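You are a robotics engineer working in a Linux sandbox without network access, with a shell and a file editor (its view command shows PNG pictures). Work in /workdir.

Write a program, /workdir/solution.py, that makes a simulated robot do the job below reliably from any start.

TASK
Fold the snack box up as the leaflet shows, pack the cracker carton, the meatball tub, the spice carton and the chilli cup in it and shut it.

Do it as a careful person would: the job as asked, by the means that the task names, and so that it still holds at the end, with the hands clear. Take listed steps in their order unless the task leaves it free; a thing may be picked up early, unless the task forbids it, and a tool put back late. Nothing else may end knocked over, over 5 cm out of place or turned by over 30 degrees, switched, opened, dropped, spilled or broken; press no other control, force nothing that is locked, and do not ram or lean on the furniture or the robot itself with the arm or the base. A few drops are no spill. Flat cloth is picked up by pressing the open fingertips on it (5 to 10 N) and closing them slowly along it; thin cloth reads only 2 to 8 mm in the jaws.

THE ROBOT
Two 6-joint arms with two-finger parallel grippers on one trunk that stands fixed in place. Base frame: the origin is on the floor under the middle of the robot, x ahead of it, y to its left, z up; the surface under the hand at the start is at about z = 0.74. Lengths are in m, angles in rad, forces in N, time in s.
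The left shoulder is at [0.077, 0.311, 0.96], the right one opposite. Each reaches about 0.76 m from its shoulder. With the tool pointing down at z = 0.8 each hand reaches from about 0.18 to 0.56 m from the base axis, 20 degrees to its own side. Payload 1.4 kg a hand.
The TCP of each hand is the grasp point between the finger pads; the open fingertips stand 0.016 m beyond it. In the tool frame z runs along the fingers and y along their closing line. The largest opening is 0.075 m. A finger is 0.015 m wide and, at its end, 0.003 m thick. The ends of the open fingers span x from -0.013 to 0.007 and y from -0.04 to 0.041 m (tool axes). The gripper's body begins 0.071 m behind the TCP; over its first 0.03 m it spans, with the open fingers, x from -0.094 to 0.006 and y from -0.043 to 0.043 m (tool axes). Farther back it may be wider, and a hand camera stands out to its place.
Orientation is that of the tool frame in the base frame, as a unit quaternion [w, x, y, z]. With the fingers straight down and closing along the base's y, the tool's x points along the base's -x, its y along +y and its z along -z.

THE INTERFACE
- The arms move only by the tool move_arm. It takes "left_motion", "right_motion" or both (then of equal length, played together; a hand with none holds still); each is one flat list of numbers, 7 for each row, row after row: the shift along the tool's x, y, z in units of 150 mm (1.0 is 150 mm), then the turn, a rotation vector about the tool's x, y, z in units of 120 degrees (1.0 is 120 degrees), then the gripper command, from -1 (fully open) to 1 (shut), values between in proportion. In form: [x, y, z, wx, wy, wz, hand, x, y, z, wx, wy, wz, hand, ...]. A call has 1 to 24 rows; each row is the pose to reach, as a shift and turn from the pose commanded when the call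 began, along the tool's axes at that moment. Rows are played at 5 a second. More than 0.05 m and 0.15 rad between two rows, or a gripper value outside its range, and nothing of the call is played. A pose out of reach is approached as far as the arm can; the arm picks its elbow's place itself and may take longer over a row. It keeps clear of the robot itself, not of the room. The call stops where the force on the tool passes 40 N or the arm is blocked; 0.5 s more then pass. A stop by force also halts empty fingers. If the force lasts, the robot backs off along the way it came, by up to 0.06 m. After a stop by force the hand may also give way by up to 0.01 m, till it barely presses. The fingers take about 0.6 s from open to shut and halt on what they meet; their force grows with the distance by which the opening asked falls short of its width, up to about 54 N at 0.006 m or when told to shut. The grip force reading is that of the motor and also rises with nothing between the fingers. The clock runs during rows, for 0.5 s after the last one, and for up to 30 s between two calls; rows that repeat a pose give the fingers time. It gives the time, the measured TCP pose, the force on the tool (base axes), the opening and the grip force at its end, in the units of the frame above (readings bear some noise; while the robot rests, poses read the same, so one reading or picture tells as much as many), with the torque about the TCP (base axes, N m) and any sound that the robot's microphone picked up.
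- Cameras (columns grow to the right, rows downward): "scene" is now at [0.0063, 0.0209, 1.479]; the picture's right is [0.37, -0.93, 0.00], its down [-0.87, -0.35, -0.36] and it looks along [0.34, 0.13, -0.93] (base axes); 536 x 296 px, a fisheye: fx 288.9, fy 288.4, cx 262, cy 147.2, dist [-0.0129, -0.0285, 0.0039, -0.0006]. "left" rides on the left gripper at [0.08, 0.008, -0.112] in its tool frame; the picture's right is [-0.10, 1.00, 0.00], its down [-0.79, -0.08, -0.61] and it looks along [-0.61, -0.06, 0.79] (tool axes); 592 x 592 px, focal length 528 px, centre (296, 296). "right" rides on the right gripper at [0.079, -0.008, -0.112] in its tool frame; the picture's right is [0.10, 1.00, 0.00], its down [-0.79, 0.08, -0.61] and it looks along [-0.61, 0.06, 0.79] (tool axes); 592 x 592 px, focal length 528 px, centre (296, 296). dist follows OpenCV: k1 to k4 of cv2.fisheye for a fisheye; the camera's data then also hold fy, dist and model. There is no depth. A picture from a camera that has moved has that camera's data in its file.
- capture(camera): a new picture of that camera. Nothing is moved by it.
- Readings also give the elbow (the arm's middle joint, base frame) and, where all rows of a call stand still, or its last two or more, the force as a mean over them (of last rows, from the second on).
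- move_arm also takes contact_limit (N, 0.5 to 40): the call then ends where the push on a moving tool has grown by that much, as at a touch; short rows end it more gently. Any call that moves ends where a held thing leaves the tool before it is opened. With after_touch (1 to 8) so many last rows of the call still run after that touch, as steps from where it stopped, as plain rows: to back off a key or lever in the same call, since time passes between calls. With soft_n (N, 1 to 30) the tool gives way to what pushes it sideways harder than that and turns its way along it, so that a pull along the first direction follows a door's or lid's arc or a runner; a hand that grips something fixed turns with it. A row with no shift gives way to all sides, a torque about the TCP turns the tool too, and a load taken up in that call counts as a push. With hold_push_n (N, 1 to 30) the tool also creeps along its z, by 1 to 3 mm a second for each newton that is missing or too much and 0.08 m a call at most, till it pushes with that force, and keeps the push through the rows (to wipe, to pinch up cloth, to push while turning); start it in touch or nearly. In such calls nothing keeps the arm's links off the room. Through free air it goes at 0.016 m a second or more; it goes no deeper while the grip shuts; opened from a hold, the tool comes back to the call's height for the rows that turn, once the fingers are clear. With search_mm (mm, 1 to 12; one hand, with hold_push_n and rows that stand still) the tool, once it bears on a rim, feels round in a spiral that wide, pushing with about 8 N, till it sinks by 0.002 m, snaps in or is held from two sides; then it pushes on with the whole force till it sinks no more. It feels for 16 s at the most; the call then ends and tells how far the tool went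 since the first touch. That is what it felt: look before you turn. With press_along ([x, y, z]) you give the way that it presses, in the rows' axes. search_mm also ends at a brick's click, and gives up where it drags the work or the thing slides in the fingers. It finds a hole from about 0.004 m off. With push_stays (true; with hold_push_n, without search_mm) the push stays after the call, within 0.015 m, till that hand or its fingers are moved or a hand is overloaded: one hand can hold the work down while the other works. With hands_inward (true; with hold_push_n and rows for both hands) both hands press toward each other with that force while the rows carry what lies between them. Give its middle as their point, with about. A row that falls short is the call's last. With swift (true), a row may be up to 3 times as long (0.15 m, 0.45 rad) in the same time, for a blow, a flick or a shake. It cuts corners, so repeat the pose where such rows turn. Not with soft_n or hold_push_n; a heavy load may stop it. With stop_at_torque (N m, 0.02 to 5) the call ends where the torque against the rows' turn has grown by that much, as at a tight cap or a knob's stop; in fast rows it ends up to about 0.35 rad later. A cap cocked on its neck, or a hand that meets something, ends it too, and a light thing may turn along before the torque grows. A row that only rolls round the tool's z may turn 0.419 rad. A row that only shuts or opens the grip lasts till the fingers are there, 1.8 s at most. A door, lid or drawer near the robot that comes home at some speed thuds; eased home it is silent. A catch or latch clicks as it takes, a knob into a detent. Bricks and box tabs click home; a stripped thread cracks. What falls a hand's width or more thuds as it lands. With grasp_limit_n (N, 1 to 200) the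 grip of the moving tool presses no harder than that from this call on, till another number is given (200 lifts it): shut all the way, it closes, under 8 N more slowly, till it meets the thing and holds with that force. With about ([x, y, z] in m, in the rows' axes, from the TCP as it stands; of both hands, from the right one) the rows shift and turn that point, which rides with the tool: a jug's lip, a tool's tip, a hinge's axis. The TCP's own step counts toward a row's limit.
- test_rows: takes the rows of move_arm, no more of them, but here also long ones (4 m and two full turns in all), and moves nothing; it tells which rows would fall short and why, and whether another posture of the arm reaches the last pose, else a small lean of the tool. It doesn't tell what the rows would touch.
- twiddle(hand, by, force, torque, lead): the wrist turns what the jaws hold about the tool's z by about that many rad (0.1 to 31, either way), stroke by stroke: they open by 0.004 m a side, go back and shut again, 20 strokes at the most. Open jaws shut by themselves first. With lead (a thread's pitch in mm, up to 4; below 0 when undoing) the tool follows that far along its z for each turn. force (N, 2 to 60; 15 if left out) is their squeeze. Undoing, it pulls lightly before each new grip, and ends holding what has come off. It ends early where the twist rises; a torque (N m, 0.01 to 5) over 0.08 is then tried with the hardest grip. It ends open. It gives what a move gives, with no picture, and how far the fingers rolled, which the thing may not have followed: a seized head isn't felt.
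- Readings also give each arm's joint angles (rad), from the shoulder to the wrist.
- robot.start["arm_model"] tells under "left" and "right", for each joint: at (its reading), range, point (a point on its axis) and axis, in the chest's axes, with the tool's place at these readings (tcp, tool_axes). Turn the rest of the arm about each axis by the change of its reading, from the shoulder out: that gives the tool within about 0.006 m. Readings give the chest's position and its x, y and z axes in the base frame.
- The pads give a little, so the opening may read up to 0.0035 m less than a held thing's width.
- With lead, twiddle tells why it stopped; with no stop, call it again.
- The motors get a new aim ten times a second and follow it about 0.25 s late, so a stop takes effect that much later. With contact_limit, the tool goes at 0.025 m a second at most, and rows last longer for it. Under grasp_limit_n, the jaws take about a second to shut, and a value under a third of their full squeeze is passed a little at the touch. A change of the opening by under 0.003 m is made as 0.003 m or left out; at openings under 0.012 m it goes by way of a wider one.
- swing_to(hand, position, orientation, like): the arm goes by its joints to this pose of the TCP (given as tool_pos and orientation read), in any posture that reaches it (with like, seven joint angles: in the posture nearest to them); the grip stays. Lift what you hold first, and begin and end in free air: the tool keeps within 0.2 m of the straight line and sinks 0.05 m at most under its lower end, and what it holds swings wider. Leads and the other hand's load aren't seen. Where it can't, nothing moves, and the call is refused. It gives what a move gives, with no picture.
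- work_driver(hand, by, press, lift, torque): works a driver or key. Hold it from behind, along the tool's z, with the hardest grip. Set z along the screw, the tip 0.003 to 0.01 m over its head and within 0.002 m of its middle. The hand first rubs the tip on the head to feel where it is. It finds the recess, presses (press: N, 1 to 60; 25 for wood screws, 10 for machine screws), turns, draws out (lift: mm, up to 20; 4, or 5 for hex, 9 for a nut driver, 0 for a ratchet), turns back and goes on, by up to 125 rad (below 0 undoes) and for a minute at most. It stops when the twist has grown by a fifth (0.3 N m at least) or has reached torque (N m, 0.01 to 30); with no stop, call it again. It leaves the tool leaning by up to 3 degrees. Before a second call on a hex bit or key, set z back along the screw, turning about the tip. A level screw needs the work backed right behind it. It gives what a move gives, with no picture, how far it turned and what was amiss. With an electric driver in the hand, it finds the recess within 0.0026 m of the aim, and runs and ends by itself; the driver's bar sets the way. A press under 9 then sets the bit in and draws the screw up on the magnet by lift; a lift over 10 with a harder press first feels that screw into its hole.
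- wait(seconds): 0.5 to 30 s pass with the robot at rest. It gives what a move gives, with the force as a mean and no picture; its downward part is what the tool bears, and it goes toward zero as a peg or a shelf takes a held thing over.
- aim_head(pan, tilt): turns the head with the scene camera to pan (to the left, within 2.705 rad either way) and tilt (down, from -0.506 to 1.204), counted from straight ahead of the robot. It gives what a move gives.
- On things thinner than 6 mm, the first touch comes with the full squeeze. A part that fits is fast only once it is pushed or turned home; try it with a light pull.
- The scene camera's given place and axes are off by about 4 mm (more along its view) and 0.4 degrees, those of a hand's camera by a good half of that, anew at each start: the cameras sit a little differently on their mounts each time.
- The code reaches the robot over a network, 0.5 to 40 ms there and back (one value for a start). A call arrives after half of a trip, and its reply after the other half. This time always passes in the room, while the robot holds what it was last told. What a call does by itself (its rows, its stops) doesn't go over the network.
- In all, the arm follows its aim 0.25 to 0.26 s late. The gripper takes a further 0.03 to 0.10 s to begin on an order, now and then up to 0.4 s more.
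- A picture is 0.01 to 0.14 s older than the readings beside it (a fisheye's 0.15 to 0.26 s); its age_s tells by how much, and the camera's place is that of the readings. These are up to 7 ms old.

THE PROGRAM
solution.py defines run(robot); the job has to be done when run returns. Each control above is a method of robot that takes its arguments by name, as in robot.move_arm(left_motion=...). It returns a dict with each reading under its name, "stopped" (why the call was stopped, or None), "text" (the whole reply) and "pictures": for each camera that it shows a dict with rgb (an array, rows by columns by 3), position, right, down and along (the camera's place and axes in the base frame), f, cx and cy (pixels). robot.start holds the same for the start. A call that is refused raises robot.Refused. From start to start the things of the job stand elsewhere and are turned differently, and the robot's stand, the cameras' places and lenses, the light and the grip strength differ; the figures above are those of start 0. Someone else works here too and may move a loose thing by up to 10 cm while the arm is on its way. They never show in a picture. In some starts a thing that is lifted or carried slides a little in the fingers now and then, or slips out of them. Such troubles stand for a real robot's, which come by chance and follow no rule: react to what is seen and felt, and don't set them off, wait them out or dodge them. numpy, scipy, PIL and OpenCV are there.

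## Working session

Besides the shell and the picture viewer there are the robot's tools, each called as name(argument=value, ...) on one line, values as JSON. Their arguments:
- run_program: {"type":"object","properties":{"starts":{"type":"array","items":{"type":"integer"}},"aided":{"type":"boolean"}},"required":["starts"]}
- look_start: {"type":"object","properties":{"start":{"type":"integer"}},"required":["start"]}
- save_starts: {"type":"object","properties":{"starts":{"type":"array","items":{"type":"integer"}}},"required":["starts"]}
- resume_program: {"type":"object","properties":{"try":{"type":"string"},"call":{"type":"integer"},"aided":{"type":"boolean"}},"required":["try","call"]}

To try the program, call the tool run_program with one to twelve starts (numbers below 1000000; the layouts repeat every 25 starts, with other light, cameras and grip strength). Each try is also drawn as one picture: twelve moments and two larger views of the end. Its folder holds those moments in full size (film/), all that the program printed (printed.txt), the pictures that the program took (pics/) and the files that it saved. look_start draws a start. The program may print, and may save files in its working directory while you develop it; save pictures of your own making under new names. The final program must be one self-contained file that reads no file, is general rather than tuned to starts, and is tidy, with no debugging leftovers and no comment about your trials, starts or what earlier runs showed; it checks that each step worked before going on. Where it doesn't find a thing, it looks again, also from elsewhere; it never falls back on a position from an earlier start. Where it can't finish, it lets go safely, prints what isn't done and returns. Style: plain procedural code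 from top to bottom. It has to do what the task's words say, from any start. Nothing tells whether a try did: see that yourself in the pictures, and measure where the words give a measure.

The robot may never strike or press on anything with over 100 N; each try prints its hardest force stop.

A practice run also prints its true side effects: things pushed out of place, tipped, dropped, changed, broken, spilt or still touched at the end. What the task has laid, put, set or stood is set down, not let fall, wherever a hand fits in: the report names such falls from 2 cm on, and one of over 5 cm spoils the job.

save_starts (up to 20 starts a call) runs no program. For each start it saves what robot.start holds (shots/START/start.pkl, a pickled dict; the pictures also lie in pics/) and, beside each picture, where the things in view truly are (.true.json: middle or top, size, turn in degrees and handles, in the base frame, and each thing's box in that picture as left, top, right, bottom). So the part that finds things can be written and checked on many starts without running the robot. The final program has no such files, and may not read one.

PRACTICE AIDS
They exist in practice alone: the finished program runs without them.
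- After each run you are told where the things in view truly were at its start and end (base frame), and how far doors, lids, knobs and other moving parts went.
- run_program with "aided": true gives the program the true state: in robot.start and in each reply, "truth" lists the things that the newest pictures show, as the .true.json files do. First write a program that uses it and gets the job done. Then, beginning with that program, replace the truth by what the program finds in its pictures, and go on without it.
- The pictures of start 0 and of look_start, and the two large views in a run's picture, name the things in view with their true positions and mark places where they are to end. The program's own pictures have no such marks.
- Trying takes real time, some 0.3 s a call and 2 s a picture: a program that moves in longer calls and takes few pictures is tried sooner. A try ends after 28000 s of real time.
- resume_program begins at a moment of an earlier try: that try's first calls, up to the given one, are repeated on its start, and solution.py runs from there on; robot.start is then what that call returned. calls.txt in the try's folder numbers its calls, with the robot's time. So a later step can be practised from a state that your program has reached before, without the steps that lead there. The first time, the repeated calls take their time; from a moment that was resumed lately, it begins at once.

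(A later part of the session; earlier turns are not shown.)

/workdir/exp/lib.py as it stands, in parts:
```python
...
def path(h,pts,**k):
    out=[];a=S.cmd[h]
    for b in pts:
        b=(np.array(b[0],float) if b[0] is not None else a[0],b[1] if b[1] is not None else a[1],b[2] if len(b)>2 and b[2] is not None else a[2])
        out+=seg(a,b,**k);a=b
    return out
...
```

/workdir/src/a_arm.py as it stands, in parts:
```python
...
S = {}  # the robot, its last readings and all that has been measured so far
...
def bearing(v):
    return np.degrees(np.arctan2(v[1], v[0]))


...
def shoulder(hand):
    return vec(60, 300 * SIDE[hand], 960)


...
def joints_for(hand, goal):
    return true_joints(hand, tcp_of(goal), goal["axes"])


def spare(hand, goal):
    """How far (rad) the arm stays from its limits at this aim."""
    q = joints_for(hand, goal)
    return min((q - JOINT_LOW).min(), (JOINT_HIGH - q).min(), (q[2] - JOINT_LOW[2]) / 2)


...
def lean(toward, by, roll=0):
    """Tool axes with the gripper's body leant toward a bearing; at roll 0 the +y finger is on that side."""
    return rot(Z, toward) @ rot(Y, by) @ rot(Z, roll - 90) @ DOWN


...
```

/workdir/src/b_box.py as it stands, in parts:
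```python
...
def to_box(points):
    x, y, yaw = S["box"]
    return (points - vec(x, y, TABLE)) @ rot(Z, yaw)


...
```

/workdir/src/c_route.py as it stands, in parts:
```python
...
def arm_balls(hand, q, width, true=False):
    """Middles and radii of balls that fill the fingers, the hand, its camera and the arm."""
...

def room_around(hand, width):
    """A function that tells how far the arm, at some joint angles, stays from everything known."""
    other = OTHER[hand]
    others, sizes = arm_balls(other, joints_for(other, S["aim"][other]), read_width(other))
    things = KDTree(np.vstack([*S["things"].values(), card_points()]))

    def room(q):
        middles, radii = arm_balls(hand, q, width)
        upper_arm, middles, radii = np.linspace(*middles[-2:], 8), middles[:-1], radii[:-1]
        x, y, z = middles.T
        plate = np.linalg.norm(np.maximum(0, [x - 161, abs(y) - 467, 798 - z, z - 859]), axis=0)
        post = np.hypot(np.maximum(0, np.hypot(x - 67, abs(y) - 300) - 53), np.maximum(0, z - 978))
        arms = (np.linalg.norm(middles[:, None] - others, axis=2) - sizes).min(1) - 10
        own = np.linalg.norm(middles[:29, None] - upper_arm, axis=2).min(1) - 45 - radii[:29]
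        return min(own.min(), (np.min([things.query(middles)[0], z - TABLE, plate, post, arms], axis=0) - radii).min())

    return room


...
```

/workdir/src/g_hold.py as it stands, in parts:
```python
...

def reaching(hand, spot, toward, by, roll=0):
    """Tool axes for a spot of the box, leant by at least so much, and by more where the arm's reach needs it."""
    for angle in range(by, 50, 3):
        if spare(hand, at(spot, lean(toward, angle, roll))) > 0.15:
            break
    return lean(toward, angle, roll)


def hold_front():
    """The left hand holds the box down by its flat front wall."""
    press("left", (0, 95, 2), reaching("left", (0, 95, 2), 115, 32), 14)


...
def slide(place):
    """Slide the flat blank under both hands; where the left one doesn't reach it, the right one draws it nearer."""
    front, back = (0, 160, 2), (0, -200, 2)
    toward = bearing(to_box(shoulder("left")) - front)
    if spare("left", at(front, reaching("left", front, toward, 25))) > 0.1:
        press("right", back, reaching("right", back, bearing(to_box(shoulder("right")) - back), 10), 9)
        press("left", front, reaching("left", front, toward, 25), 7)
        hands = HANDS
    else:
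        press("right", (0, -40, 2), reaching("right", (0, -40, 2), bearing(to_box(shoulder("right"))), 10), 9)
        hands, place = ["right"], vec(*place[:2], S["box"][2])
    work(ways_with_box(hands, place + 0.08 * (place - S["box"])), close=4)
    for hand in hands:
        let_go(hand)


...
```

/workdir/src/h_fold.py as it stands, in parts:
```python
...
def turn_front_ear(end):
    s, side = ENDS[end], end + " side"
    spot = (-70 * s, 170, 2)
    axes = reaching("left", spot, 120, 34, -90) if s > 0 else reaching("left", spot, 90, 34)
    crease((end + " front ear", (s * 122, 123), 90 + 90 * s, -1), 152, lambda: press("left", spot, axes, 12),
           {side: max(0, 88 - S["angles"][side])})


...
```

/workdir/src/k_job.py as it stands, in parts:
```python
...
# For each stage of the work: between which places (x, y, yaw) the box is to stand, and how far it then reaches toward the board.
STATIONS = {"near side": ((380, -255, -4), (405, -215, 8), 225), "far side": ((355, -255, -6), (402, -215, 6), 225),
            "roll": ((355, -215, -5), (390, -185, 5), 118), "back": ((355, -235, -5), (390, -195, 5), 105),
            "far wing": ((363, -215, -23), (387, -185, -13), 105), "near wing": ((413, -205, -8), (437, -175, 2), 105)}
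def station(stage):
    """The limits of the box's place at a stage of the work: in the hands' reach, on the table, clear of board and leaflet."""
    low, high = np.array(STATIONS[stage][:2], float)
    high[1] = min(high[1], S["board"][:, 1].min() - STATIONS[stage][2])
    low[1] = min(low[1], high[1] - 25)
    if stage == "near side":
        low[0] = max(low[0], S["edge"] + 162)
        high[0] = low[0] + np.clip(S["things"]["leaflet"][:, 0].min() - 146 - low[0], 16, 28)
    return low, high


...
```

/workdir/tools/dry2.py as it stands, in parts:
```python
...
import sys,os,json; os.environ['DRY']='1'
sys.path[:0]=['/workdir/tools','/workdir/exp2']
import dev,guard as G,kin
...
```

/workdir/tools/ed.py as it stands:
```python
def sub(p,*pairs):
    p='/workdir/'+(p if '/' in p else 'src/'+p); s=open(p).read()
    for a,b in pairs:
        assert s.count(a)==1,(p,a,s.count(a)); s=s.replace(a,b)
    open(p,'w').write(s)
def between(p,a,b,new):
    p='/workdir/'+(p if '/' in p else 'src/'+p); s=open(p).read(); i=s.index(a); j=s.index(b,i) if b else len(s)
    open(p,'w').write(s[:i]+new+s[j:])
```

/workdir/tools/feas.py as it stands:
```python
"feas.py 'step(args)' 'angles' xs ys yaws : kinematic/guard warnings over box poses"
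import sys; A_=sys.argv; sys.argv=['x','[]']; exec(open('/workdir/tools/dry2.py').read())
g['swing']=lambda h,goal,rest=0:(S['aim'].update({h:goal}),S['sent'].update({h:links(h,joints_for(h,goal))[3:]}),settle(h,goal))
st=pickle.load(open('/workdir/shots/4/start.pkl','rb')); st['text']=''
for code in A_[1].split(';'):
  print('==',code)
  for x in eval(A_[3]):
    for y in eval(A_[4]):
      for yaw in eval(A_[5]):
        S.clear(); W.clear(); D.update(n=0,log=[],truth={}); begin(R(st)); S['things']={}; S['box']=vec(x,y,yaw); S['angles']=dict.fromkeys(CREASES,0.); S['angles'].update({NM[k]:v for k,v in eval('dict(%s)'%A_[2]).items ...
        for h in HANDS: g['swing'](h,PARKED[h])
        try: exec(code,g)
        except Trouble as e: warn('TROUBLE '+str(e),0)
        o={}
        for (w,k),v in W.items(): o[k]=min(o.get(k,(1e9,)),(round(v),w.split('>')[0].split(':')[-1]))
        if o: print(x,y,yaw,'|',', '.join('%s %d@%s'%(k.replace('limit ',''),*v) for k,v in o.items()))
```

```bash
cd /workdir && cat tools/guard.py | head -40; cat > tmp/e1.py <<'EOF'
import sys; sys.path.insert(0,'/workdir/tools')
from ed import *
sub('c_route.py',('''def room_around(''','''def off_trunk(middles):
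    """How far points are from the trunk's plate and the arms' posts."""
    x, y, z = middles.T
    plate = np.linalg.norm(np.maximum(0, [x - 161, abs(y) - 467, 798 - z, z - 859]), axis=0)
    return np.minimum(plate, np.hypot(np.maximum(0, np.hypot(x - 67, abs(y) - 300) - 53), np.maximum(0, z - 978)))


def trunk_room(hand, q, width):
    middles, radii = arm_balls(hand, q, width)
    return (off_trunk(middles) - radii)[:-1].min()


def room_around('''),('''        x, y, z = middles.T
        plate = np.linalg.norm(np.maximum(0, [x - 161, abs(y) - 467, 798 - z, z - 859]), axis=0)
        post = np.hypot(np.maximum(0, np.hypot(x - 67, abs(y) - 300) - 53), np.maximum(0, z - 978))
        arms =''','''        arms ='''),("z - TABLE, plate, post, arms]","middles[:, 2] - TABLE, off_trunk(middles), arms]"))
sub('a_arm.py',('''/ most)
''','''/ most)
        while abs(load).max() > 0.005 and trunk_room(hand, q + load, goal["width"]) < 12:
            load *= 0.9
'''))
sub('g_hold.py',('''reaching("left", front, toward, 25))) > 0.1''','''reaching("left", front, toward, 15))) > 0.1'''),('''reaching("left", front, toward, 25), 7)''','''reaching("left", front, toward, 15), 7)'''))
sub('h_fold.py',('reaching("left", spot, 120, 34, -90)','reaching("left", spot, 112, 34, -90)'))
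sub('k_job.py',("((380, -255, -4), (405, -215, 8), 225)","((385, -255, -4), (410, -215, 8), 225)"),("((355, -255, -6), (402, -215, 6), 225)","((360, -255, -5), (400, -215, 5), 225)"),
('''        high[0] = low[0] + np.clip(S["things"]["leaflet"][:, 0].min() - 146 - low[0], 16, 28)
''','''        high[0] = low[0] + 28
    high[0] = np.clip(S["things"]["leaflet"][:, 0].min() - 160, low[0] + 16, high[0])
'''))
EOF
python3 tmp/e1.py;  STOP=turn_back_ear python3 tools/dry2.py "[4,9,6,19]" 2>&1 | cut -c1-200
```

```text
import numpy as np,pickle
from kin import *
X=pickle.load(open('/workdir/tmp/guard.pkl','rb'))
LK=np.array([2]*9+[1,1,1,0]);FS=np.array([1,-1,1,-1]+[0]*9)
def segd(a,b,c,d):
    u=b-a;v=d-c;r=a-c;A=(u*u).sum(-1)+1e-12;E=(v*v).sum(-1)+1e-12;B=(u*v).sum(-1);C=(u*r).sum(-1);F=(v*r).sum(-1)
    s=np.clip((B*F-C*E)/np.maximum(A*E-B*B,1e-14),0,1);t=np.clip((B*s+F)/E,0,1);s=np.clip((B*t-C)/A,0,1)
    return np.linalg.norm(r+u*s[...,None]-v*t[...,None],axis=-1)
def caps(h,p,R,g):
    q=ik(h,p,R); P,A,p2,R2,F=chain(h,q); M=np.diag([1,1 if h=='left' else -1,1.])
    T=np.array([np.c_[F[2][0]@M,F[2][1]+F[2][0]@PT[3]],np.c_[F[3][0]@M,F[3][1]+F[3][0]@PT[4]],np.c_[R@M,p]])[LK]
    E=X[:,:6].reshape(-1,2,3)/1000+np.array([0,1,0])*FS[:,None,None]*g/2
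    return (np.einsum('kij,kej->kei',T[...,:3],E)+T[:,None,:,3])*1000
def armgap(L,R):
    a=caps('left',*L)[:,None];b=caps('right',*R)[None]
    return (segd(a[...,0,:],a[...,1,:],b[...,0,:],b[...,1,:])-X[:,6][:,None]-X[:,6][None]).min()
def bodygap(h,p,R,g):
    E=caps(h,p,R,g)[:-1];t=np.linspace(0,1,8)[:,None];P=E[:,None,0]*(1-t)+E[:,None,1]*t
    d=np.stack([P[...,0]-161,abs(P[...,1])-467,np.maximum(798-P[...,2],P[...,2]-859)],-1)
    a=np.linalg.norm(np.maximum(d,0),axis=-1)+np.minimum(d.max(-1),0)
    b=np.maximum(np.hypot(P[...,0]-67,abs(P[...,1])-300)-53,np.maximum(P[...,2]-978,880-P[...,2]))
    return (np.minimum(a,b)-X[:-1,6][:,None]).min()
slide:83>press:24 | left things | 4:-3
slide:83>press:25 | left things | 4:-3
slide:88 | card to things | 4:8 9:1 6:14
slide:88>work:324 | left things | 4:-3
carry:119 | card to things | 4:10 9:1
slide:83>press:24 | left body | 9:2 6:5
slide:83>press:25 | left body | 9:3 6:5
slide:88>work:324 | left body | 9:3 6:5
slide:82>press:22>swing:109 | right body | 19:-1
slide:82>press:23 | right body | 19:-4
slide:82>press:24 | right body | 19:-6
slide:82>press:25 | right body | 19:-6
slide:88>work:324 | right body | 19:-6
lift_side:36 | right limit j4 | 19:1
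lift_side:37 | right limit j4 | 19:1
turn_front_ear:129>crease:86><lambda>:129>press:24 | left things | 19:1
turn_front_ear:129>crease:86><lambda>:129>press:25 | left things | 19:1
turn_front_ear:129>crease:92>let_go:59 | left things | 19:1
```

```bash
cd /workdir && cat > tmp/e1.py <<'EOF'
import sys; sys.path.insert(0,'/workdir/tools')
from ed import *
between('g_hold.py','def reaching(','def hold_front(','''def reaching(hand, spot, toward, by, roll=0):
    """Tool axes for a spot of the box, leant by so much, or otherwise where the arm's reach or the trunk needs it."""
    def margin(axes):
        goal = at(spot, axes)
        return min(0, spare(hand, goal) - 0.15, (trunk_room(hand, joints_for(hand, goal), 0) - 20) / 200)

    return max([lean(toward, angle, roll) for angle in (*range(by, 50, 3), *range(by, -21, -3))], key=margin)


''')
sub('g_hold.py',("(0, 160, 2), (0, -200, 2)","(0, 145, 3), (0, -200, 3)"),("- back), 10), 9)","- back), 0), 9)"),('bearing(to_box(shoulder("right"))), 10), 9)','bearing(to_box(shoulder("right"))), 0), 9)'))
EOF
python3 tmp/e1.py;  STOP=lift_side python3 tools/dry2.py "range(25)" 2>&1 | cut -c1-200; cat solution.py
```

```text
slide:89 | card to things | 0:13 1:1 2:6 3:9 4:8 5:7 6:14 9:1 12:14 13:12 14:1 22:7
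slide:89>work:324 | left limit j6 | 0:0 5:1 15:0 17:0 22:0
slide:91>let_go:60 | left limit j6 | 0:0 5:0 15:0 17:0 22:0
slide:91>let_go:64 | left limit j6 | 0:0 5:0 15:0 17:0 22:0
park:13>swing:109 | left limit j6 | 0:0 5:0 15:0 17:0 22:1
slide:89>work:324 | right limit j6 | 5:0 17:0 22:0
slide:91>let_go:60 | right limit j6 | 5:0 17:0 22:0
slide:91>let_go:64 | right limit j6 | 5:0 17:0 22:0
park:13>swing:109 | right limit j6 | 5:0 17:0
slide:84>press:24 | left body | 6:6 9:5
slide:84>press:25 | left body | 6:7 9:6
slide:89>work:324 | left body | 6:7 9:6
import sys; sys.path.insert(0,'/workdir/exp2')
import dev
def run(robot): dev.go(robot)
```

```bash
cd /workdir && sed -i 's/((385, -255, -4), (410, -215, 8), 225)/((385, -255, -5), (410, -215, 5), 225)/' src/k_job.py
```

```text
(no output)
```

run_program(starts=[0,4,9,18,21,23], aided=true)

```text
start 0: the program ran to its end; ended at 1185 s after 626 calls; force stops 0; side effects: none; picture: runs/092_start0/film.png
truly, at the start (base frame, m): snack box middle [0.38, -0.217, 0.742], turned 157.0 degrees; cracker carton middle [0.411, 0.238, 0.761], turned 27.0 degrees; snack box inside top [0.38, -0.219, 0.743], turned 157.0 degrees; meatball tub middle [0.452, 0.028, 0.763], turned 27.0 degrees; spice carton middle [0.392, 0.144, 0.761], turned 27.0 degrees; chilli cup middle [0.489, 0.12, 0.761], turned 27.0 degrees; snack box right front ear middle [0.315, -0.073, 0.741], turned to -0.0 degrees (shut 90.0, open 0.0); snack box right side middle [0.273, -0.172, 0.741], turned to 0.0 degrees (shut 90.0, open 0.0); snack box front wall middle [0.422, -0.119, 0.742], turned to 0.0 degrees (shut 90.0, open 0.0); snack box wall top middle [0.432, -0.094, 0.742], turned to -0.0 degrees (shut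 90.0, open 0.0); snack box right back ear middle [0.232, -0.27, 0.741], turned to 0.0 degrees (shut 90.0, open 0.0); snack box inner wall middle [0.443, -0.068, 0.741], turned to -0.0 degrees (shut 90.0, open 0.0); snack box back wall middle [0.339, -0.315, 0.742], turned to -0.0 degrees (shut 90.0, open 0.0); goods board middle [0.437, 0.133, 0.746], turned 27.0 degrees; snack box left front ear middle [0.529, -0.163, 0.742], turned to -0.0 degrees (shut 90.0, open 0.0); snack box right lid wing middle [0.201, -0.37, 0.741], turned to 0.0 degrees (shut 90.0, open 0.0)
truly, at the end (base frame, m): snack box middle [0.374, -0.189, 0.742], turned 180.0 degrees; cracker carton middle [0.411, 0.238, 0.761], turned 27.0 degrees; snack box inside top [0.374, -0.191, 0.743], turned 180.0 degrees; meatball tub middle [0.452, 0.028, 0.762], turned 27.0 degrees; spice carton middle [0.392, 0.144, 0.76], turned 27.0 degrees; chilli cup middle [0.489, 0.12, 0.761], turned 27.0 degrees; snack box inner wall middle [0.374, -0.098, 0.8], turned to 38.0 degrees (shut 90.0, open 0.0); snack box wall top middle [0.374, -0.078, 0.783], turned to 54.8 degrees (shut 90.0, open 0.0); snack box right front ear middle [0.306, -0.105, 0.771], turned to 78.3 degrees (shut 90.0, open 0.0); snack box front wall middle [0.374, -0.092, 0.761], turned to 50.6 degrees (shut 90.0, open 0.0); snack box left front ear middle [0.441, -0.106, 0.77], turned to 79.6 degrees (shut 90.0, open 0.0); snack box right side middle [0.278, -0.189, 0.766], turned to 78.8 degrees (shut 90.0, open 0.0); snack box left side middle [0.47, -0.19, 0.766], turned to 80.5 degrees (shut 90.0, open 0.0); snack box right back ear middle [0.277, -0.295, 0.765], turned to -0.7 degrees (shut 90.0, open 0.0); snack box back wall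 middle [0.374, -0.296, 0.742], turned to -0.0 degrees (shut 90.0, open 0.0); snack box left back ear middle [0.47, -0.295, 0.766], turned to -1.3 degrees (shut 90.0, open 0.0)
truly, parts that move: snack box right front ear turns from 90 (shut) to 0 (open) degrees: -0 at the start, -9.9 to 114.5 on the way, 78.3 at the end; snack box right side turns from 90 (shut) to 0 (open) degrees: 0 at the start, 0 to 141.6 on the way, 78.8 at the end; snack box front wall turns from 90 (shut) to 0 (open) degrees: 0 at the start, -0.6 to 90.9 on the way, 50.6 at the end; snack box wall top turns from 90 (shut) to 0 (open) degrees: -0 at the start, -0.1 to 96.3 on the way, 54.8 at the end; snack box right back ear turns from 90 (shut) to 0 (open) degrees: 0 at the start, -10 to 1.1 on the way, -0.7 at the end; snack box inner wall turns from 90 (shut) to 0 (open) degrees: -0 at the start, -0 to 69 on the way, 38 at the end; snack box back wall turns from 90 (shut) to 0 (open) degrees: -0 at the start, -2.4 to 0.9 on the way, -0 at the end; snack box left front ear turns from 90 (shut) to 0 (open) degrees: -0 at the start, -12.3 to 115.6 on the way, 79.6 at the end

start 4: the program ran to its end; ended at 1030 s after 489 calls; force stops 0; side effects: none; picture: runs/092_start4/film.png
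truly, at the start (base frame, m): snack box middle [0.392, -0.187, 0.741], turned -180.0 degrees; cracker carton middle [0.344, 0.103, 0.761], turned 144.0 degrees; snack box inside top [0.392, -0.189, 0.743], turned -180.0 degrees; meatball tub middle [0.513, 0.233, 0.762], turned 144.0 degrees; spice carton middle [0.437, 0.128, 0.76], turned 144.0 degrees; chilli cup middle [0.414, 0.225, 0.761], turned 144.0 degrees; snack box right front ear middle [0.275, -0.08, 0.741], turned to -0.0 degrees (shut 90.0, open 0.0); snack box right side middle [0.275, -0.187, 0.741], turned to 0.0 degrees (shut 90.0, open 0.0); goods board middle [0.426, 0.173, 0.746], turned 144.0 degrees; snack box front wall middle [0.391, -0.081, 0.741], turned to -0.0 degrees (shut 90.0, open 0.0); snack box wall top middle [0.391, -0.053, 0.741], turned to -0.0 degrees (shut 90.0, open 0.0); snack box inner wall middle [0.391, -0.025, 0.741], turned to -0.0 degrees (shut 90.0, open 0.0); snack box right back ear middle [0.276, -0.293, 0.741], turned to 0.0 degrees (shut 90.0, open 0.0); snack box back wall middle [0.392, -0.293, 0.741], turned to -0.0 degrees (shut 90.0, open 0.0); snack box left front ear middle [0.507, -0.079, 0.741], turned to -0.0 degrees (shut 90.0, open 0.0); snack box left side middle [0.508, -0.186, 0.741], turned to 0.0 degrees (shut 90.0, open 0.0)
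truly, at the end (base frame, m): snack box middle [0.354, -0.19, 0.742], turned 179.0 degrees; cracker carton middle [0.344, 0.103, 0.761], turned 144.0 degrees; snack box inside top [0.354, -0.192, 0.743], turned 179.0 degrees; meatball tub middle [0.513, 0.233, 0.762], turned 144.0 degrees; spice carton middle [0.437, 0.128, 0.76], turned 144.0 degrees; chilli cup middle [0.414, 0.225, 0.761], turned 144.0 degrees; snack box inner wall middle [0.356, -0.101, 0.798], turned to 45.4 degrees (shut 90.0, open 0.0); snack box wall top middle [0.356, -0.079, 0.783], turned to 54.0 degrees (shut 90.0, open 0.0); snack box left front ear middle [0.423, -0.108, 0.77], turned to 79.6 degrees (shut 90.0, open 0.0); snack box front wall middle [0.356, -0.093, 0.761], turned to 50.8 degrees (shut 90.0, open 0.0); snack box left side middle [0.449, -0.193, 0.766], turned to 80.4 degrees (shut 90.0, open 0.0); snack box right side middle [0.258, -0.188, 0.766], turned to 79.7 degrees (shut 90.0, open 0.0); snack box left back ear middle [0.447, -0.298, 0.766], turned to -0.9 degrees (shut 90.0, open 0.0); snack box back wall middle [0.351, -0.297, 0.742], turned to -0.0 degrees (shut 90.0, open 0.0); snack box right back ear middle [0.254, -0.294, 0.765], turned to -2.1 degrees (shut 90.0, open 0.0); snack box lid middle [0.349, -0.398, 0.741], turned to 0.0 degrees (shut 90.0, open 0.0)
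truly, parts that move: snack box right front ear turns from 90 (shut) to 0 (open) degrees: -0 at the start, -13.7 to 114.6 on the way, 79.1 at the end; snack box right side turns from 90 (shut) to 0 (open) degrees: 0 at the start, 0 to 143.4 on the way, 79.7 at the end; snack box front wall turns from 90 (shut) to 0 (open) degrees: -0 at the start, -1.6 to 91.4 on the way, 50.8 at the end; snack box wall top turns from 90 (shut) to 0 (open) degrees: -0 at the start, -0.1 to 96.9 on the way, 54 at the end; snack box inner wall turns from 90 (shut) to 0 (open) degrees: -0 at the start, -0 to 82.9 on the way, 45.4 at the end; snack box right back ear turns from 90 (shut) to 0 (open) degrees: 0 at the start, -13.8 to 1 on the way, -2.1 at the end; snack box back wall turns from 90 (shut) to 0 (open) degrees: -0 at the start, -2.6 to 2.4 on the way, -0 at the end; snack box left front ear turns from 90 (shut) to 0 (open) degrees: -0 at the start, -11.5 to 115.7 on the way, 79.6 at the end

start 9: the program ran to its end; ended at 1013 s after 495 calls; force stops 0; side effects: none; picture: runs/092_start9/film.png
truly, at the start (base frame, m): snack box middle [0.341, -0.143, 0.741], turned -165.0 degrees; cracker carton middle [0.435, 0.145, 0.761], turned 178.0 degrees; snack box inside top [0.341, -0.145, 0.743], turned -165.0 degrees; meatball tub middle [0.502, 0.348, 0.762], turned 178.0 degrees; spice carton middle [0.498, 0.218, 0.76], turned 178.0 degrees; chilli cup middle [0.425, 0.285, 0.761], turned 178.0 degrees; goods board middle [0.464, 0.249, 0.746], turned 178.0 degrees; snack box front wall middle [0.313, -0.04, 0.741], turned to -0.0 degrees (shut 90.0, open 0.0); snack box wall top middle [0.306, -0.013, 0.741], turned to -0.0 degrees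 (shut 90.0, open 0.0); snack box inner wall middle [0.299, 0.013, 0.741], turned to 0.0 degrees (shut 90.0, open 0.0); snack box right front ear middle [0.201, -0.069, 0.741], turned to -0.0 degrees (shut 90.0, open 0.0); snack box right side middle [0.229, -0.173, 0.741], turned to 0.0 degrees (shut 90.0, open 0.0); snack box left front ear middle [0.425, -0.009, 0.741], turned to -0.0 degrees (shut 90.0, open 0.0); snack box left side middle [0.453, -0.113, 0.741], turned to 0.0 degrees (shut 90.0, open 0.0); snack box back wall middle [0.368, -0.246, 0.741], turned to -0.0 degrees (shut 90.0, open 0.0); snack box right back ear middle [0.256, -0.275, 0.741], turned to 0.0 degrees (shut 90.0, open 0.0)
truly, at the end (base frame, m): snack box middle [0.365, -0.203, 0.742], turned -180.0 degrees; cracker carton middle [0.435, 0.145, 0.761], turned 178.0 degrees; snack box inside top [0.365, -0.205, 0.743], turned -180.0 degrees; meatball tub middle [0.502, 0.348, 0.762], turned 178.0 degrees; spice carton middle [0.498, 0.218, 0.76], turned 178.0 degrees; chilli cup middle [0.425, 0.285, 0.761], turned 178.0 degrees; snack box right side middle [0.269, -0.204, 0.766], turned to 80.5 degrees (shut 90.0, open 0.0); snack box right back ear middle [0.268, -0.309, 0.765], turned to -5.2 degrees (shut 90.0, open 0.0); snack box inner wall middle [0.364, -0.113, 0.799], turned to 40.8 degrees (shut 90.0, open 0.0); snack box right front ear middle [0.297, -0.12, 0.77], turned to 79.7 degrees (shut 90.0, open 0.0); snack box back wall middle [0.366, -0.31, 0.742], turned to -0.0 degrees (shut 90.0, open 0.0); snack box wall top middle [0.364, -0.092, 0.783], turned to 55.3 degrees (shut 90.0, open 0.0); snack box front wall middle [0.364, -0.106, 0.761], turned to 50.8 degrees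 (shut 90.0, open 0.0); snack box left side middle [0.461, -0.203, 0.766], turned to 80.0 degrees (shut 90.0, open 0.0); snack box left back ear middle [0.462, -0.308, 0.766], turned to -0.6 degrees (shut 90.0, open 0.0); snack box left front ear middle [0.432, -0.119, 0.771], turned to 79.3 degrees (shut 90.0, open 0.0)
truly, parts that move: snack box front wall turns from 90 (shut) to 0 (open) degrees: -0 at the start, -0.7 to 90.6 on the way, 50.8 at the end; snack box wall top turns from 90 (shut) to 0 (open) degrees: -0 at the start, -0.1 to 97.2 on the way, 55.3 at the end; snack box inner wall turns from 90 (shut) to 0 (open) degrees: 0 at the start, 0 to 72.5 on the way, 40.8 at the end; snack box right front ear turns from 90 (shut) to 0 (open) degrees: -0 at the start, -17 to 114.4 on the way, 79.7 at the end; snack box right side turns from 90 (shut) to 0 (open) degrees: 0 at the start, 0 to 144.9 on the way, 80.5 at the end; snack box left front ear turns from 90 (shut) to 0 (open) degrees: -0 at the start, -10.8 to 116 on the way, 79.3 at the end; snack box left side turns from 90 (shut) to 0 (open) degrees: 0 at the start, -0.1 to 142.2 on the way, 80 at the end; snack box back wall turns from 90 (shut) to 0 (open) degrees: -0 at the start, -2.5 to 2.4 on the way, -0 at the end

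start 18: the program ran to its end; ended at 1158 s after 585 calls; force stops 0; side effects: none; picture: runs/092_start18/film.png
truly, at the start (base frame, m): snack box middle [0.496, -0.228, 0.741], turned 167.0 degrees; cracker carton middle [0.488, 0.103, 0.761], turned 96.0 degrees; snack box inside top [0.495, -0.23, 0.743], turned 167.0 degrees; meatball tub middle [0.698, 0.064, 0.762], turned 96.0 degrees; spice carton middle [0.569, 0.051, 0.76], turned 96.0 degrees; chilli cup middle [0.626, 0.133, 0.761], turned 96.0 degrees; snack box right side middle [0.382, -0.203, 0.741], turned to 0.0 degrees (shut 90.0, open 0.0); snack box right front ear middle [0.406, -0.098, 0.741], turned to -0.0 degrees (shut 90.0, open 0.0); snack box right back ear middle [0.36, -0.307, 0.741], turned to 0.0 degrees (shut 90.0, open 0.0); snack box front wall middle [0.519, -0.125, 0.741], turned to -0.0 degrees (shut 90.0, open 0.0); snack box wall top middle [0.525, -0.098, 0.741], turned to -0.0 degrees (shut 90.0, open 0.0); snack box back wall middle [0.473, -0.332, 0.741], turned to -0.0 degrees (shut 90.0, open 0.0); snack box inner wall middle [0.531, -0.071, 0.741], turned to 0.0 degrees (shut 90.0, open 0.0); snack box right lid wing middle [0.347, -0.411, 0.741], turned to 0.0 degrees (shut 90.0, open 0.0); snack box left side middle [0.609, -0.254, 0.741], turned to 0.0 degrees (shut 90.0, open 0.0); snack box lid middle [0.451, -0.431, 0.741], turned to 0.0 degrees (shut 90.0, open 0.0)
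truly, at the end (base frame, m): snack box middle [0.365, -0.195, 0.742], turned -180.0 degrees; cracker carton middle [0.488, 0.103, 0.761], turned 96.0 degrees; snack box inside top [0.365, -0.196, 0.743], turned -180.0 degrees; meatball tub middle [0.698, 0.064, 0.762], turned 96.0 degrees; spice carton middle [0.569, 0.051, 0.76], turned 96.0 degrees; chilli cup middle [0.626, 0.133, 0.761], turned 96.0 degrees; snack box inner wall middle [0.365, -0.105, 0.798], turned to 45.2 degrees (shut 90.0, open 0.0); snack box wall top middle [0.365, -0.083, 0.783], turned to 54.1 degrees (shut 90.0, open 0.0); snack box right front ear middle [0.296, -0.111, 0.771], turned to 78.3 degrees (shut 90.0, open 0.0); snack box front wall middle [0.365, -0.098, 0.761], turned to 51.6 degrees (shut 90.0, open 0.0); snack box left front ear middle [0.433, -0.11, 0.771], turned to 78.9 degrees (shut 90.0, open 0.0); snack box right side middle [0.269, -0.195, 0.766], turned to 78.2 degrees (shut 90.0, open 0.0); snack box left side middle [0.461, -0.194, 0.766], turned to 79.2 degrees (shut 90.0, open 0.0); snack box right back ear middle [0.269, -0.301, 0.765], turned to -0.7 degrees (shut 90.0, open 0.0); snack box back wall middle [0.366, -0.301, 0.742], turned to -0.0 degrees (shut 90.0, open 0.0); snack box left back ear middle [0.462, -0.3, 0.765], turned to -0.5 degrees (shut 90.0, open 0.0)
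truly, parts that move: snack box right side turns from 90 (shut) to 0 (open) degrees: 0 at the start, 0 to 141.2 on the way, 78.2 at the end; snack box right front ear turns from 90 (shut) to 0 (open) degrees: -0 at the start, -9.1 to 114.8 on the way, 78.3 at the end; snack box right back ear turns from 90 (shut) to 0 (open) degrees: 0 at the start, -9.2 to 0.9 on the way, -0.7 at the end; snack box front wall turns from 90 (shut) to 0 (open) degrees: -0 at the start, -2 to 90.6 on the way, 51.6 at the end; snack box wall top turns from 90 (shut) to 0 (open) degrees: -0 at the start, -0.4 to 95.7 on the way, 54.1 at the end; snack box back wall turns from 90 (shut) to 0 (open) degrees: -0 at the start, -1.9 to 2.4 on the way, -0 at the end; snack box inner wall turns from 90 (shut) to 0 (open) degrees: 0 at the start, -0.2 to 82.6 on the way, 45.2 at the end; snack box right lid wing turns from 90 (shut) to 0 (open) degrees: 0 at the start, 0 to 0 on the way, 0 at the end

start 21: the program ran to its end; ended at 947 s after 480 calls; force stops 0; side effects: none; picture: runs/092_start21/film.png
truly, at the start (base frame, m): snack box middle [0.438, -0.221, 0.741], turned 169.0 degrees; cracker carton middle [0.441, 0.056, 0.761], turned -162.0 degrees; snack box inside top [0.438, -0.223, 0.743], turned 169.0 degrees; meatball tub middle [0.434, 0.27, 0.762], turned -162.0 degrees; spice carton middle [0.475, 0.146, 0.76], turned -162.0 degrees; chilli cup middle [0.383, 0.185, 0.761], turned -162.0 degrees; snack box right side middle [0.325, -0.198, 0.741], turned to -0.0 degrees (shut 90.0, open 0.0); snack box right front ear middle [0.346, -0.093, 0.741], turned to -0.0 degrees (shut 90.0, open 0.0); snack box front wall middle [0.459, -0.117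, 0.741], turned to -0.0 degrees (shut 90.0, open 0.0); snack box right back ear middle [0.304, -0.302, 0.741], turned to 0.0 degrees (shut 90.0, open 0.0); snack box wall top middle [0.465, -0.09, 0.741], turned to -0.0 degrees (shut 90.0, open 0.0); snack box back wall middle [0.417, -0.325, 0.741], turned to -0.0 degrees (shut 90.0, open 0.0); snack box inner wall middle [0.47, -0.063, 0.741], turned to 0.0 degrees (shut 90.0, open 0.0); snack box left side middle [0.552, -0.244, 0.741], turned to 0.0 degrees (shut 90.0, open 0.0); snack box left front ear middle [0.573, -0.139, 0.741], turned to -0.0 degrees (shut 90.0, open 0.0); snack box right lid wing middle [0.293, -0.407, 0.741], turned to 0.0 degrees (shut 90.0, open 0.0)
truly, at the end (base frame, m): snack box middle [0.363, -0.202, 0.742], turned 180.0 degrees; cracker carton middle [0.441, 0.056, 0.761], turned -162.0 degrees; snack box inside top [0.363, -0.203, 0.743], turned 180.0 degrees; meatball tub middle [0.434, 0.27, 0.762], turned -162.0 degrees; spice carton middle [0.475, 0.146, 0.76], turned -162.0 degrees; chilli cup middle [0.383, 0.185, 0.761], turned -162.0 degrees; snack box inner wall middle [0.363, -0.11, 0.8], turned to 39.1 degrees (shut 90.0, open 0.0); snack box wall top middle [0.363, -0.09, 0.783], turned to 55.5 degrees (shut 90.0, open 0.0); snack box front wall middle [0.363, -0.104, 0.76], turned to 50.2 degrees (shut 90.0, open 0.0); snack box right side middle [0.267, -0.202, 0.766], turned to 79.0 degrees (shut 90.0, open 0.0); snack box left side middle [0.459, -0.202, 0.766], turned to 79.1 degrees (shut 90.0, open 0.0); snack box right back ear middle [0.266, -0.307, 0.765], turned to -1.1 degrees (shut 90.0, open 0.0); snack box back wall middle [0.363, -0.308, 0.742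], turned to -0.0 degrees (shut 90.0, open 0.0); snack box left back ear middle [0.46, -0.307, 0.765], turned to -1.7 degrees (shut 90.0, open 0.0); snack box lid middle [0.363, -0.409, 0.741], turned to 0.0 degrees (shut 90.0, open 0.0); snack box right lid wing middle [0.257, -0.412, 0.742], turned to 0.0 degrees (shut 90.0, open 0.0)
truly, parts that move: snack box right side turns from 90 (shut) to 0 (open) degrees: -0 at the start, -0 to 142.7 on the way, 79 at the end; snack box right front ear turns from 90 (shut) to 0 (open) degrees: -0 at the start, -11.7 to 114.9 on the way, 78.3 at the end; snack box front wall turns from 90 (shut) to 0 (open) degrees: -0 at the start, -2.1 to 90.6 on the way, 50.2 at the end; snack box right back ear turns from 90 (shut) to 0 (open) degrees: 0 at the start, -11.9 to 1.1 on the way, -1.1 at the end; snack box wall top turns from 90 (shut) to 0 (open) degrees: -0 at the start, -0.6 to 96.8 on the way, 55.5 at the end; snack box back wall turns from 90 (shut) to 0 (open) degrees: -0 at the start, -2.3 to 2.5 on the way, -0 at the end; snack box inner wall turns from 90 (shut) to 0 (open) degrees: 0 at the start, -0.4 to 71.2 on the way, 39.1 at the end; snack box left side turns from 90 (shut) to 0 (open) degrees: 0 at the start, 0 to 143.4 on the way, 79.1 at the end

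start 23: the program ran to its end; ended at 902 s after 451 calls; force stops 0; side effects: none; picture: runs/092_start23/film.png
truly, at the start (base frame, m): snack box middle [0.412, -0.288, 0.741], turned 179.0 degrees; cracker carton middle [0.489, 0.187, 0.761], turned 2.0 degrees; snack box inside top [0.412, -0.289, 0.743], turned 179.0 degrees; meatball tub middle [0.436, -0.02, 0.762], turned 2.0 degrees; spice carton middle [0.432, 0.11, 0.76], turned 2.0 degrees; chilli cup middle [0.509, 0.048, 0.761], turned 2.0 degrees; snack box right front ear middle [0.299, -0.177, 0.741], turned to -0.0 degrees (shut 90.0, open 0.0); snack box right side middle [0.296, -0.285, 0.741], turned to 0.0 degrees (shut 90.0, open 0.0); snack box front wall middle [0.415, -0.182, 0.741], turned to -0.0 degrees (shut 90.0, open 0.0); snack box wall top middle [0.415, -0.154, 0.741], turned to -0.0 degrees (shut 90.0, open 0.0); snack box inner wall middle [0.416, -0.126, 0.741], turned to 0.0 degrees (shut 90.0, open 0.0); snack box right back ear middle [0.293, -0.391, 0.741], turned to 0.0 degrees (shut 90.0, open 0.0); snack box left front ear middle [0.531, -0.183, 0.741], turned to -0.0 degrees (shut 90.0, open 0.0); snack box back wall middle [0.409, -0.394, 0.741], turned to -0.0 degrees (shut 90.0, open 0.0); snack box left side middle [0.528, -0.291, 0.741], turned to 0.0 degrees (shut 90.0, open 0.0); goods board middle [0.468, 0.081, 0.746], turned 2.0 degrees
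truly, at the end (base frame, m): snack box middle [0.356, -0.199, 0.742], turned 178.0 degrees; cracker carton middle [0.489, 0.187, 0.761], turned 2.0 degrees; snack box inside top [0.356, -0.201, 0.743], turned 178.0 degrees; meatball tub middle [0.436, -0.02, 0.762], turned 2.0 degrees; spice carton middle [0.432, 0.11, 0.76], turned 2.0 degrees; chilli cup middle [0.509, 0.048, 0.761], turned 2.0 degrees; snack box right side middle [0.26, -0.196, 0.766], turned to 79.6 degrees (shut 90.0, open 0.0); snack box inner wall middle [0.359, -0.108, 0.801], turned to 35.8 degrees (shut 90.0, open 0.0); snack box right back ear middle [0.256, -0.302, 0.766], turned to -1.0 degrees (shut 90.0, open 0.0); snack box wall top middle [0.359, -0.088, 0.783], turned to 56.0 degrees (shut 90.0, open 0.0); snack box front wall middle [0.359, -0.102, 0.761], turned to 51.4 degrees (shut 90.0, open 0.0); snack box back wall middle [0.353, -0.305, 0.742], turned to -0.0 degrees (shut 90.0, open 0.0); snack box left front ear middle [0.426, -0.118, 0.771], turned to 79.7 degrees (shut 90.0, open 0.0); snack box left side middle [0.452, -0.202, 0.766], turned to 80.3 degrees (shut 90.0, open 0.0); snack box left back ear middle [0.449, -0.308, 0.766], turned to -0.9 degrees (shut 90.0, open 0.0); snack box right lid wing middle [0.244, -0.406, 0.742], turned to 0.0 degrees (shut 90.0, open 0.0)
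truly, parts that move: snack box right front ear turns from 90 (shut) to 0 (open) degrees: -0 at the start, -11.9 to 115.7 on the way, 79.2 at the end; snack box right side turns from 90 (shut) to 0 (open) degrees: 0 at the start, 0 to 142.4 on the way, 79.6 at the end; snack box front wall turns from 90 (shut) to 0 (open) degrees: -0 at the start, -0.8 to 90.6 on the way, 51.4 at the end; snack box wall top turns from 90 (shut) to 0 (open) degrees: -0 at the start, -0.1 to 97.3 on the way, 56 at the end; snack box inner wall turns from 90 (shut) to 0 (open) degrees: 0 at the start, 0 to 64.6 on the way, 35.8 at the end; snack box right back ear turns from 90 (shut) to 0 (open) degrees: 0 at the start, -12.1 to 1.2 on the way, -1 at the end; snack box left front ear turns from 90 (shut) to 0 (open) degrees: -0 at the start, -12.2 to 115.4 on the way, 79.7 at the end; snack box back wall turns from 90 (shut) to 0 (open) degrees: -0 at the start, -2.3 to 2.4 on the way, -0 at the end
```

```bash
cd /workdir; cat > tools/ls.sh <<'EOF'
#!/bin/bash
# compact logs: ls.sh RUN [from-pattern]
for d in /workdir/runs/$1_start*; do echo "== ${d##*_}"; sed -n "/${2:-.}/,\$p" $d/log.txt | grep -v ' cal \|^ *$' | sed -E 's/ z[01] t0//; s/\| off \[[^]]*\]//; s/ [A-Za-z]+=-?[012]\b//g; s/ +[0-9]+s$//; s/t=[0-9]+ //; s/ +/ /g; s/stopped in row//; s/Trying again: the//' | cut -c1-${3:-150}; done
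EOF
chmod +x tools/ls.sh; tools/ls.sh 092 | grep -v '^# [0-9]* carry.*[0-9] *$' | head -90
```

```text
== start0
6 survey edge 195 board low -42 leaflet [ 541.3 -493.4] [628.7 -82.6] box [ 373.5 -226.2 -23. ] box 380 -217 y-23
# 35 slide [ 393. -279. 0.] 85 box 395 -269 y-5
# 85 slide [ 393. -279. 0.] 119 box 409 -276 y-1
# 119 slide [ 393. -279. 0.] 150 box 408 -275 y-1
# 202 slide [ 393. -279. 0.] 236 box 408 -275 y-1
# 236 lift_side near 268 Sn=20 box 410 -275 y0
# 268 slide [ 393. -279. 0.] 303 Sn=20 box 406 -273 y0
# 303 raise_side near 330 Sn=79 box 414 -274 y2
# 345 lift_side far 376 Sf=21 Sn=78 box 375 -276 y-3
# 376 raise_side far 403 Sf=80 Sn=78 box 369 -278 y-5
# 403 turn_front_ear far 427 Sf=81 Sn=78 Eff=76 box 371 -279 y-4
# 427 turn_front_ear near 452 Sf=81 Sn=79 Eff=76 Efn=75 box 367 -277 y-6
# 467 raise_front_wall 493 Sf=81 Sn=74 Eff=77 Efn=75 FW=43 box 373 -275 y0 {'WT': 3}
# 493 carry [ 368. -200. 0.] 508 Sf=80 Sn=74 Eff=76 Efn=75 FW=43 box 375 -196 y0 {'IW': -3}
# 508 roll_front_wall 
 >> 544 roll_front_wall:186  3 (left hand): the held thing left the tool; the commanded pose is now the measured one
567 Sf=81 Sn=79 Eff=80 Efn=78 FW=50 WT=55 IW=38 box 359 -190 y0 {'WT': 6, 'IW': -7}
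# 567 carry [ 368. -200. 0.] 582 Sf=79 Sn=79 Eff=78 Efn=78 FW=50 WT=55 IW=38 box 374 -189 y0 {'WT': 6, 'IW': -8}
# 582 roll_front_wall Trying again: what the left hand pushes does not give way
626 Sf=80 Sn=79 Eff=80 Efn=78 FW=51 WT=55 IW=38 box 374 -189 y0 {'WT': 8, 'IW': -8}
FAIL dev: too many tries of ('roll_front_wall', '()') 
END 626 real 1265s Sf=80 Sn=79 Eff=80 Efn=78 FW=51 WT=55 IW=38 box 374 -189 y0
== start18
6 survey edge 288 board low -10 leaflet [ 645.8 -562. ] [ 704.2 -146. ] box [ 486. -231.2 -12.8] box 496 -228 y-13
# 36 slide [ 464. -247. 0.] 76 box 488 -245 y-5
# 76 slide [ 464. -247. 0.] 111 box 486 -245 y-4
# 164 lift_side near 199 Sn=16 box 488 -245 y-3
# 199 slide [ 464. -247. 0.] 235 Sn=16 box 488 -245 y-3
# 235 slide [ 464. -247. 0.] 270 Sn=16 box 485 -245 y-3
# 270 raise_side near 296 Sn=78 box 497 -245 y1
# 311 lift_side far 342 Sf=21 Sn=78 box 385 -252 y-2
# 342 raise_side far 368 Sf=79 Sn=78 box 381 -254 y-3
# 368 turn_front_ear far 392 Sf=79 Sn=78 Eff=76 box 384 -255 y-3
# 392 turn_front_ear near 417 Sf=79 Sn=78 Eff=76 Efn=75 box 382 -254 y-3
# 417 raise_front_wall 443 Sf=79 Sn=74 Eff=76 Efn=75 FW=45 WT=6 box 384 -256 y-3
# 458 roll_front_wall fit not borne out 3 (471, 666) [('FW', (3, 30)), ('WT', (0, 1)), ('IW', (30, 68))]
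 fit not borne out 5 (882, 1108) [('FW', (15, 52)), ('WT', (0, 1)), ('IW', (40, 64))]
 fit not borne out 7 (1029, 1368) [('FW', (20, 57)), ('WT', (0, 1)), ('IW', (75, 158))]
 fit not borne out 9 (1314, 1799) [('FW', (28, 98)), ('WT', (0, 1)), ('IW', (74, 171))]
 LOOK FAILED the pictures do not show how the box stands
535 Sf=79 Sn=78 Eff=79 Efn=78 FW=51 WT=54 IW=45 box 367 -193 y1 {'Efn': 7, 'Eff': 8, 'FW': 41, 'WT': 30, 'IW': 55}
# 535 roll_front_wall Trying again: what the left hand pushes does not give way
585 Sf=79 Sn=78 Eff=79 Efn=78 FW=52 WT=54 IW=45 box 365 -195 y0 {'WT': 4, 'IW': -5}
FAIL dev: too many tries of ('roll_front_wall', '()') 
END 585 real 1261s Sf=79 Sn=78 Eff=79 Efn=78 FW=52 WT=54 IW=45 box 365 -195 y0
== start21
6 survey edge 303 board low 5 leaflet [ 684.2 -443.8] [785.8 -36.2] box [ 443.7 -216.7 -11. ] box 438 -221 y-11
# 38 slide [ 479. -237. 0.] 78 box 468 -241 y-3
# 129 lift_side near 164 Sn=18 box 470 -241 y-3
# 164 raise_side near 190 Sn=79 box 479 -242 y0
# 205 lift_side far 240 Sf=21 Sn=78 box 369 -246 y-3
# 240 raise_side far 267 Sf=81 Sn=78 box 367 -249 y-4
# 267 turn_front_ear far 291 Sf=81 Sn=78 Eff=76 box 370 -251 y-4
# 291 turn_front_ear near 316 Sf=81 Sn=79 Eff=76 Efn=75 box 367 -250 y-5
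# 316 raise_front_wall 342 Sf=81 Sn=75 Eff=77 Efn=75 FW=43 WT=12 box 367 -254 y-4 {'IW': 3}
# 357 roll_front_wall 412 Sf=81 Sn=79 Eff=79 Efn=78 FW=50 WT=56 IW=39 box 351 -194 y-1
# 412 roll_front_wall Trying again: what the left hand pushes does not give way
465 Sf=81 Sn=79 Eff=80 Efn=78 FW=51 WT=56 IW=39 box 349 -194 y-1 {'WT': 9, 'IW': -9}
# 465 carry [ 372. -200. 0.] 480 Sf=79 Sn=79 Eff=78 Efn=78 FW=50 WT=56 IW=39 box 363 -202 y0 {'IW': -4}
FAIL dev: too many tries of ('roll_front_wall', '()') 
END 480 real 1067s Sf=79 Sn=79 Eff=78 Efn=78 FW=50 WT=56 IW=39 box 363 -202 y0
== start23
6 survey edge 246 board low -62 leaflet [ 627.1 -489.9] [742.9 -86.1] box [ 415.7 -283.9 -1.3] box 412 -288 y-1
# 36 slide [ 422. -299. 0.] 73 box 422 -304 y-2
# 124 lift_side near 159 Sn=21 box 424 -305 y-1
# 159 raise_side near 185 Sn=80 box 431 -304 y1
# 200 lift_side far 232 Sf=21 Sn=78 box 375 -304 y-2
# 232 raise_side far 259 Sf=80 Sn=78 box 369 -306 y-4
# 259 turn_front_ear far 285 Sf=80 Sn=78 Eff=75 box 371 -306 y-4
# 285 turn_front_ear near 310 Sf=80 Sn=80 Eff=75 Efn=76 box 371 -306 y-4
# 310 raise_front_wall 336 Sf=80 Sn=75 Eff=77 Efn=76 FW=44 WT=6 box 370 -306 y-4
# 351 roll_front_wall 406 Sf=80 Sn=80 Eff=80 Efn=79 FW=50 WT=56 IW=36 box 358 -197 y-1 {'WT': -8, 'IW': 18}
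# 406 roll_front_wall Trying again: what the left hand pushes does not give way
451 Sf=80 Sn=80 Eff=80 Efn=79 FW=51 WT=56 IW=36 box 356 -199 y-2 {'Efn': 3, 'IW': -4}
FAIL dev: too many tries of ('roll_front_wall', '()') 
END 451 real 1008s Sf=80 Sn=80 Eff=80 Efn=79 FW=51 WT=56 IW=36 box 356 -199 y-2
== start4
6 survey edge 195 board low 5 leaflet [ 551.3 -469.4] [638.7 -58.6] box [ 393. -187.1 0.5] box 392 -187 y0
# 36 slide [ 393. -238. 0.] 72 box 393 -235 y0
# 124 lift_side near 156 Sn=17 box 396 -236 y1
# 156 raise_side near 182 Sn=80 box 404 -236 y3
# 197 lift_side far 228 Sf=21 Sn=79 box 371 -242 y-3
# 228 raise_side far 254 Sf=80 Sn=79 box 365 -244 y-5
# 269 turn_front_ear far 293 Sf=80 Sn=79 Eff=75 box 379 -241 y0
# 293 turn_front_ear near 318 Sf=80 Sn=80 Eff=75 Efn=75 box 378 -240 y0
# 318 raise_front_wall 345 Sf=80 Sn=75 Eff=78 Efn=75 FW=46 box 377 -239 y0
# 360 roll_front_wall fit not borne out 3 (648, 799) [('FW', (0, 19)), ('WT', (1, 1)), ('IW', (66, 98))]
 fit not borne out 5 (846, 1110) [('FW', (2, 27)), ('WT', (1, 2)), ('IW', (69, 143))]
 fit not borne out 7 (1140, 1541) [('FW', (2, 42)), ('WT', (1, 2)), ('IW', (79, 183))]
```

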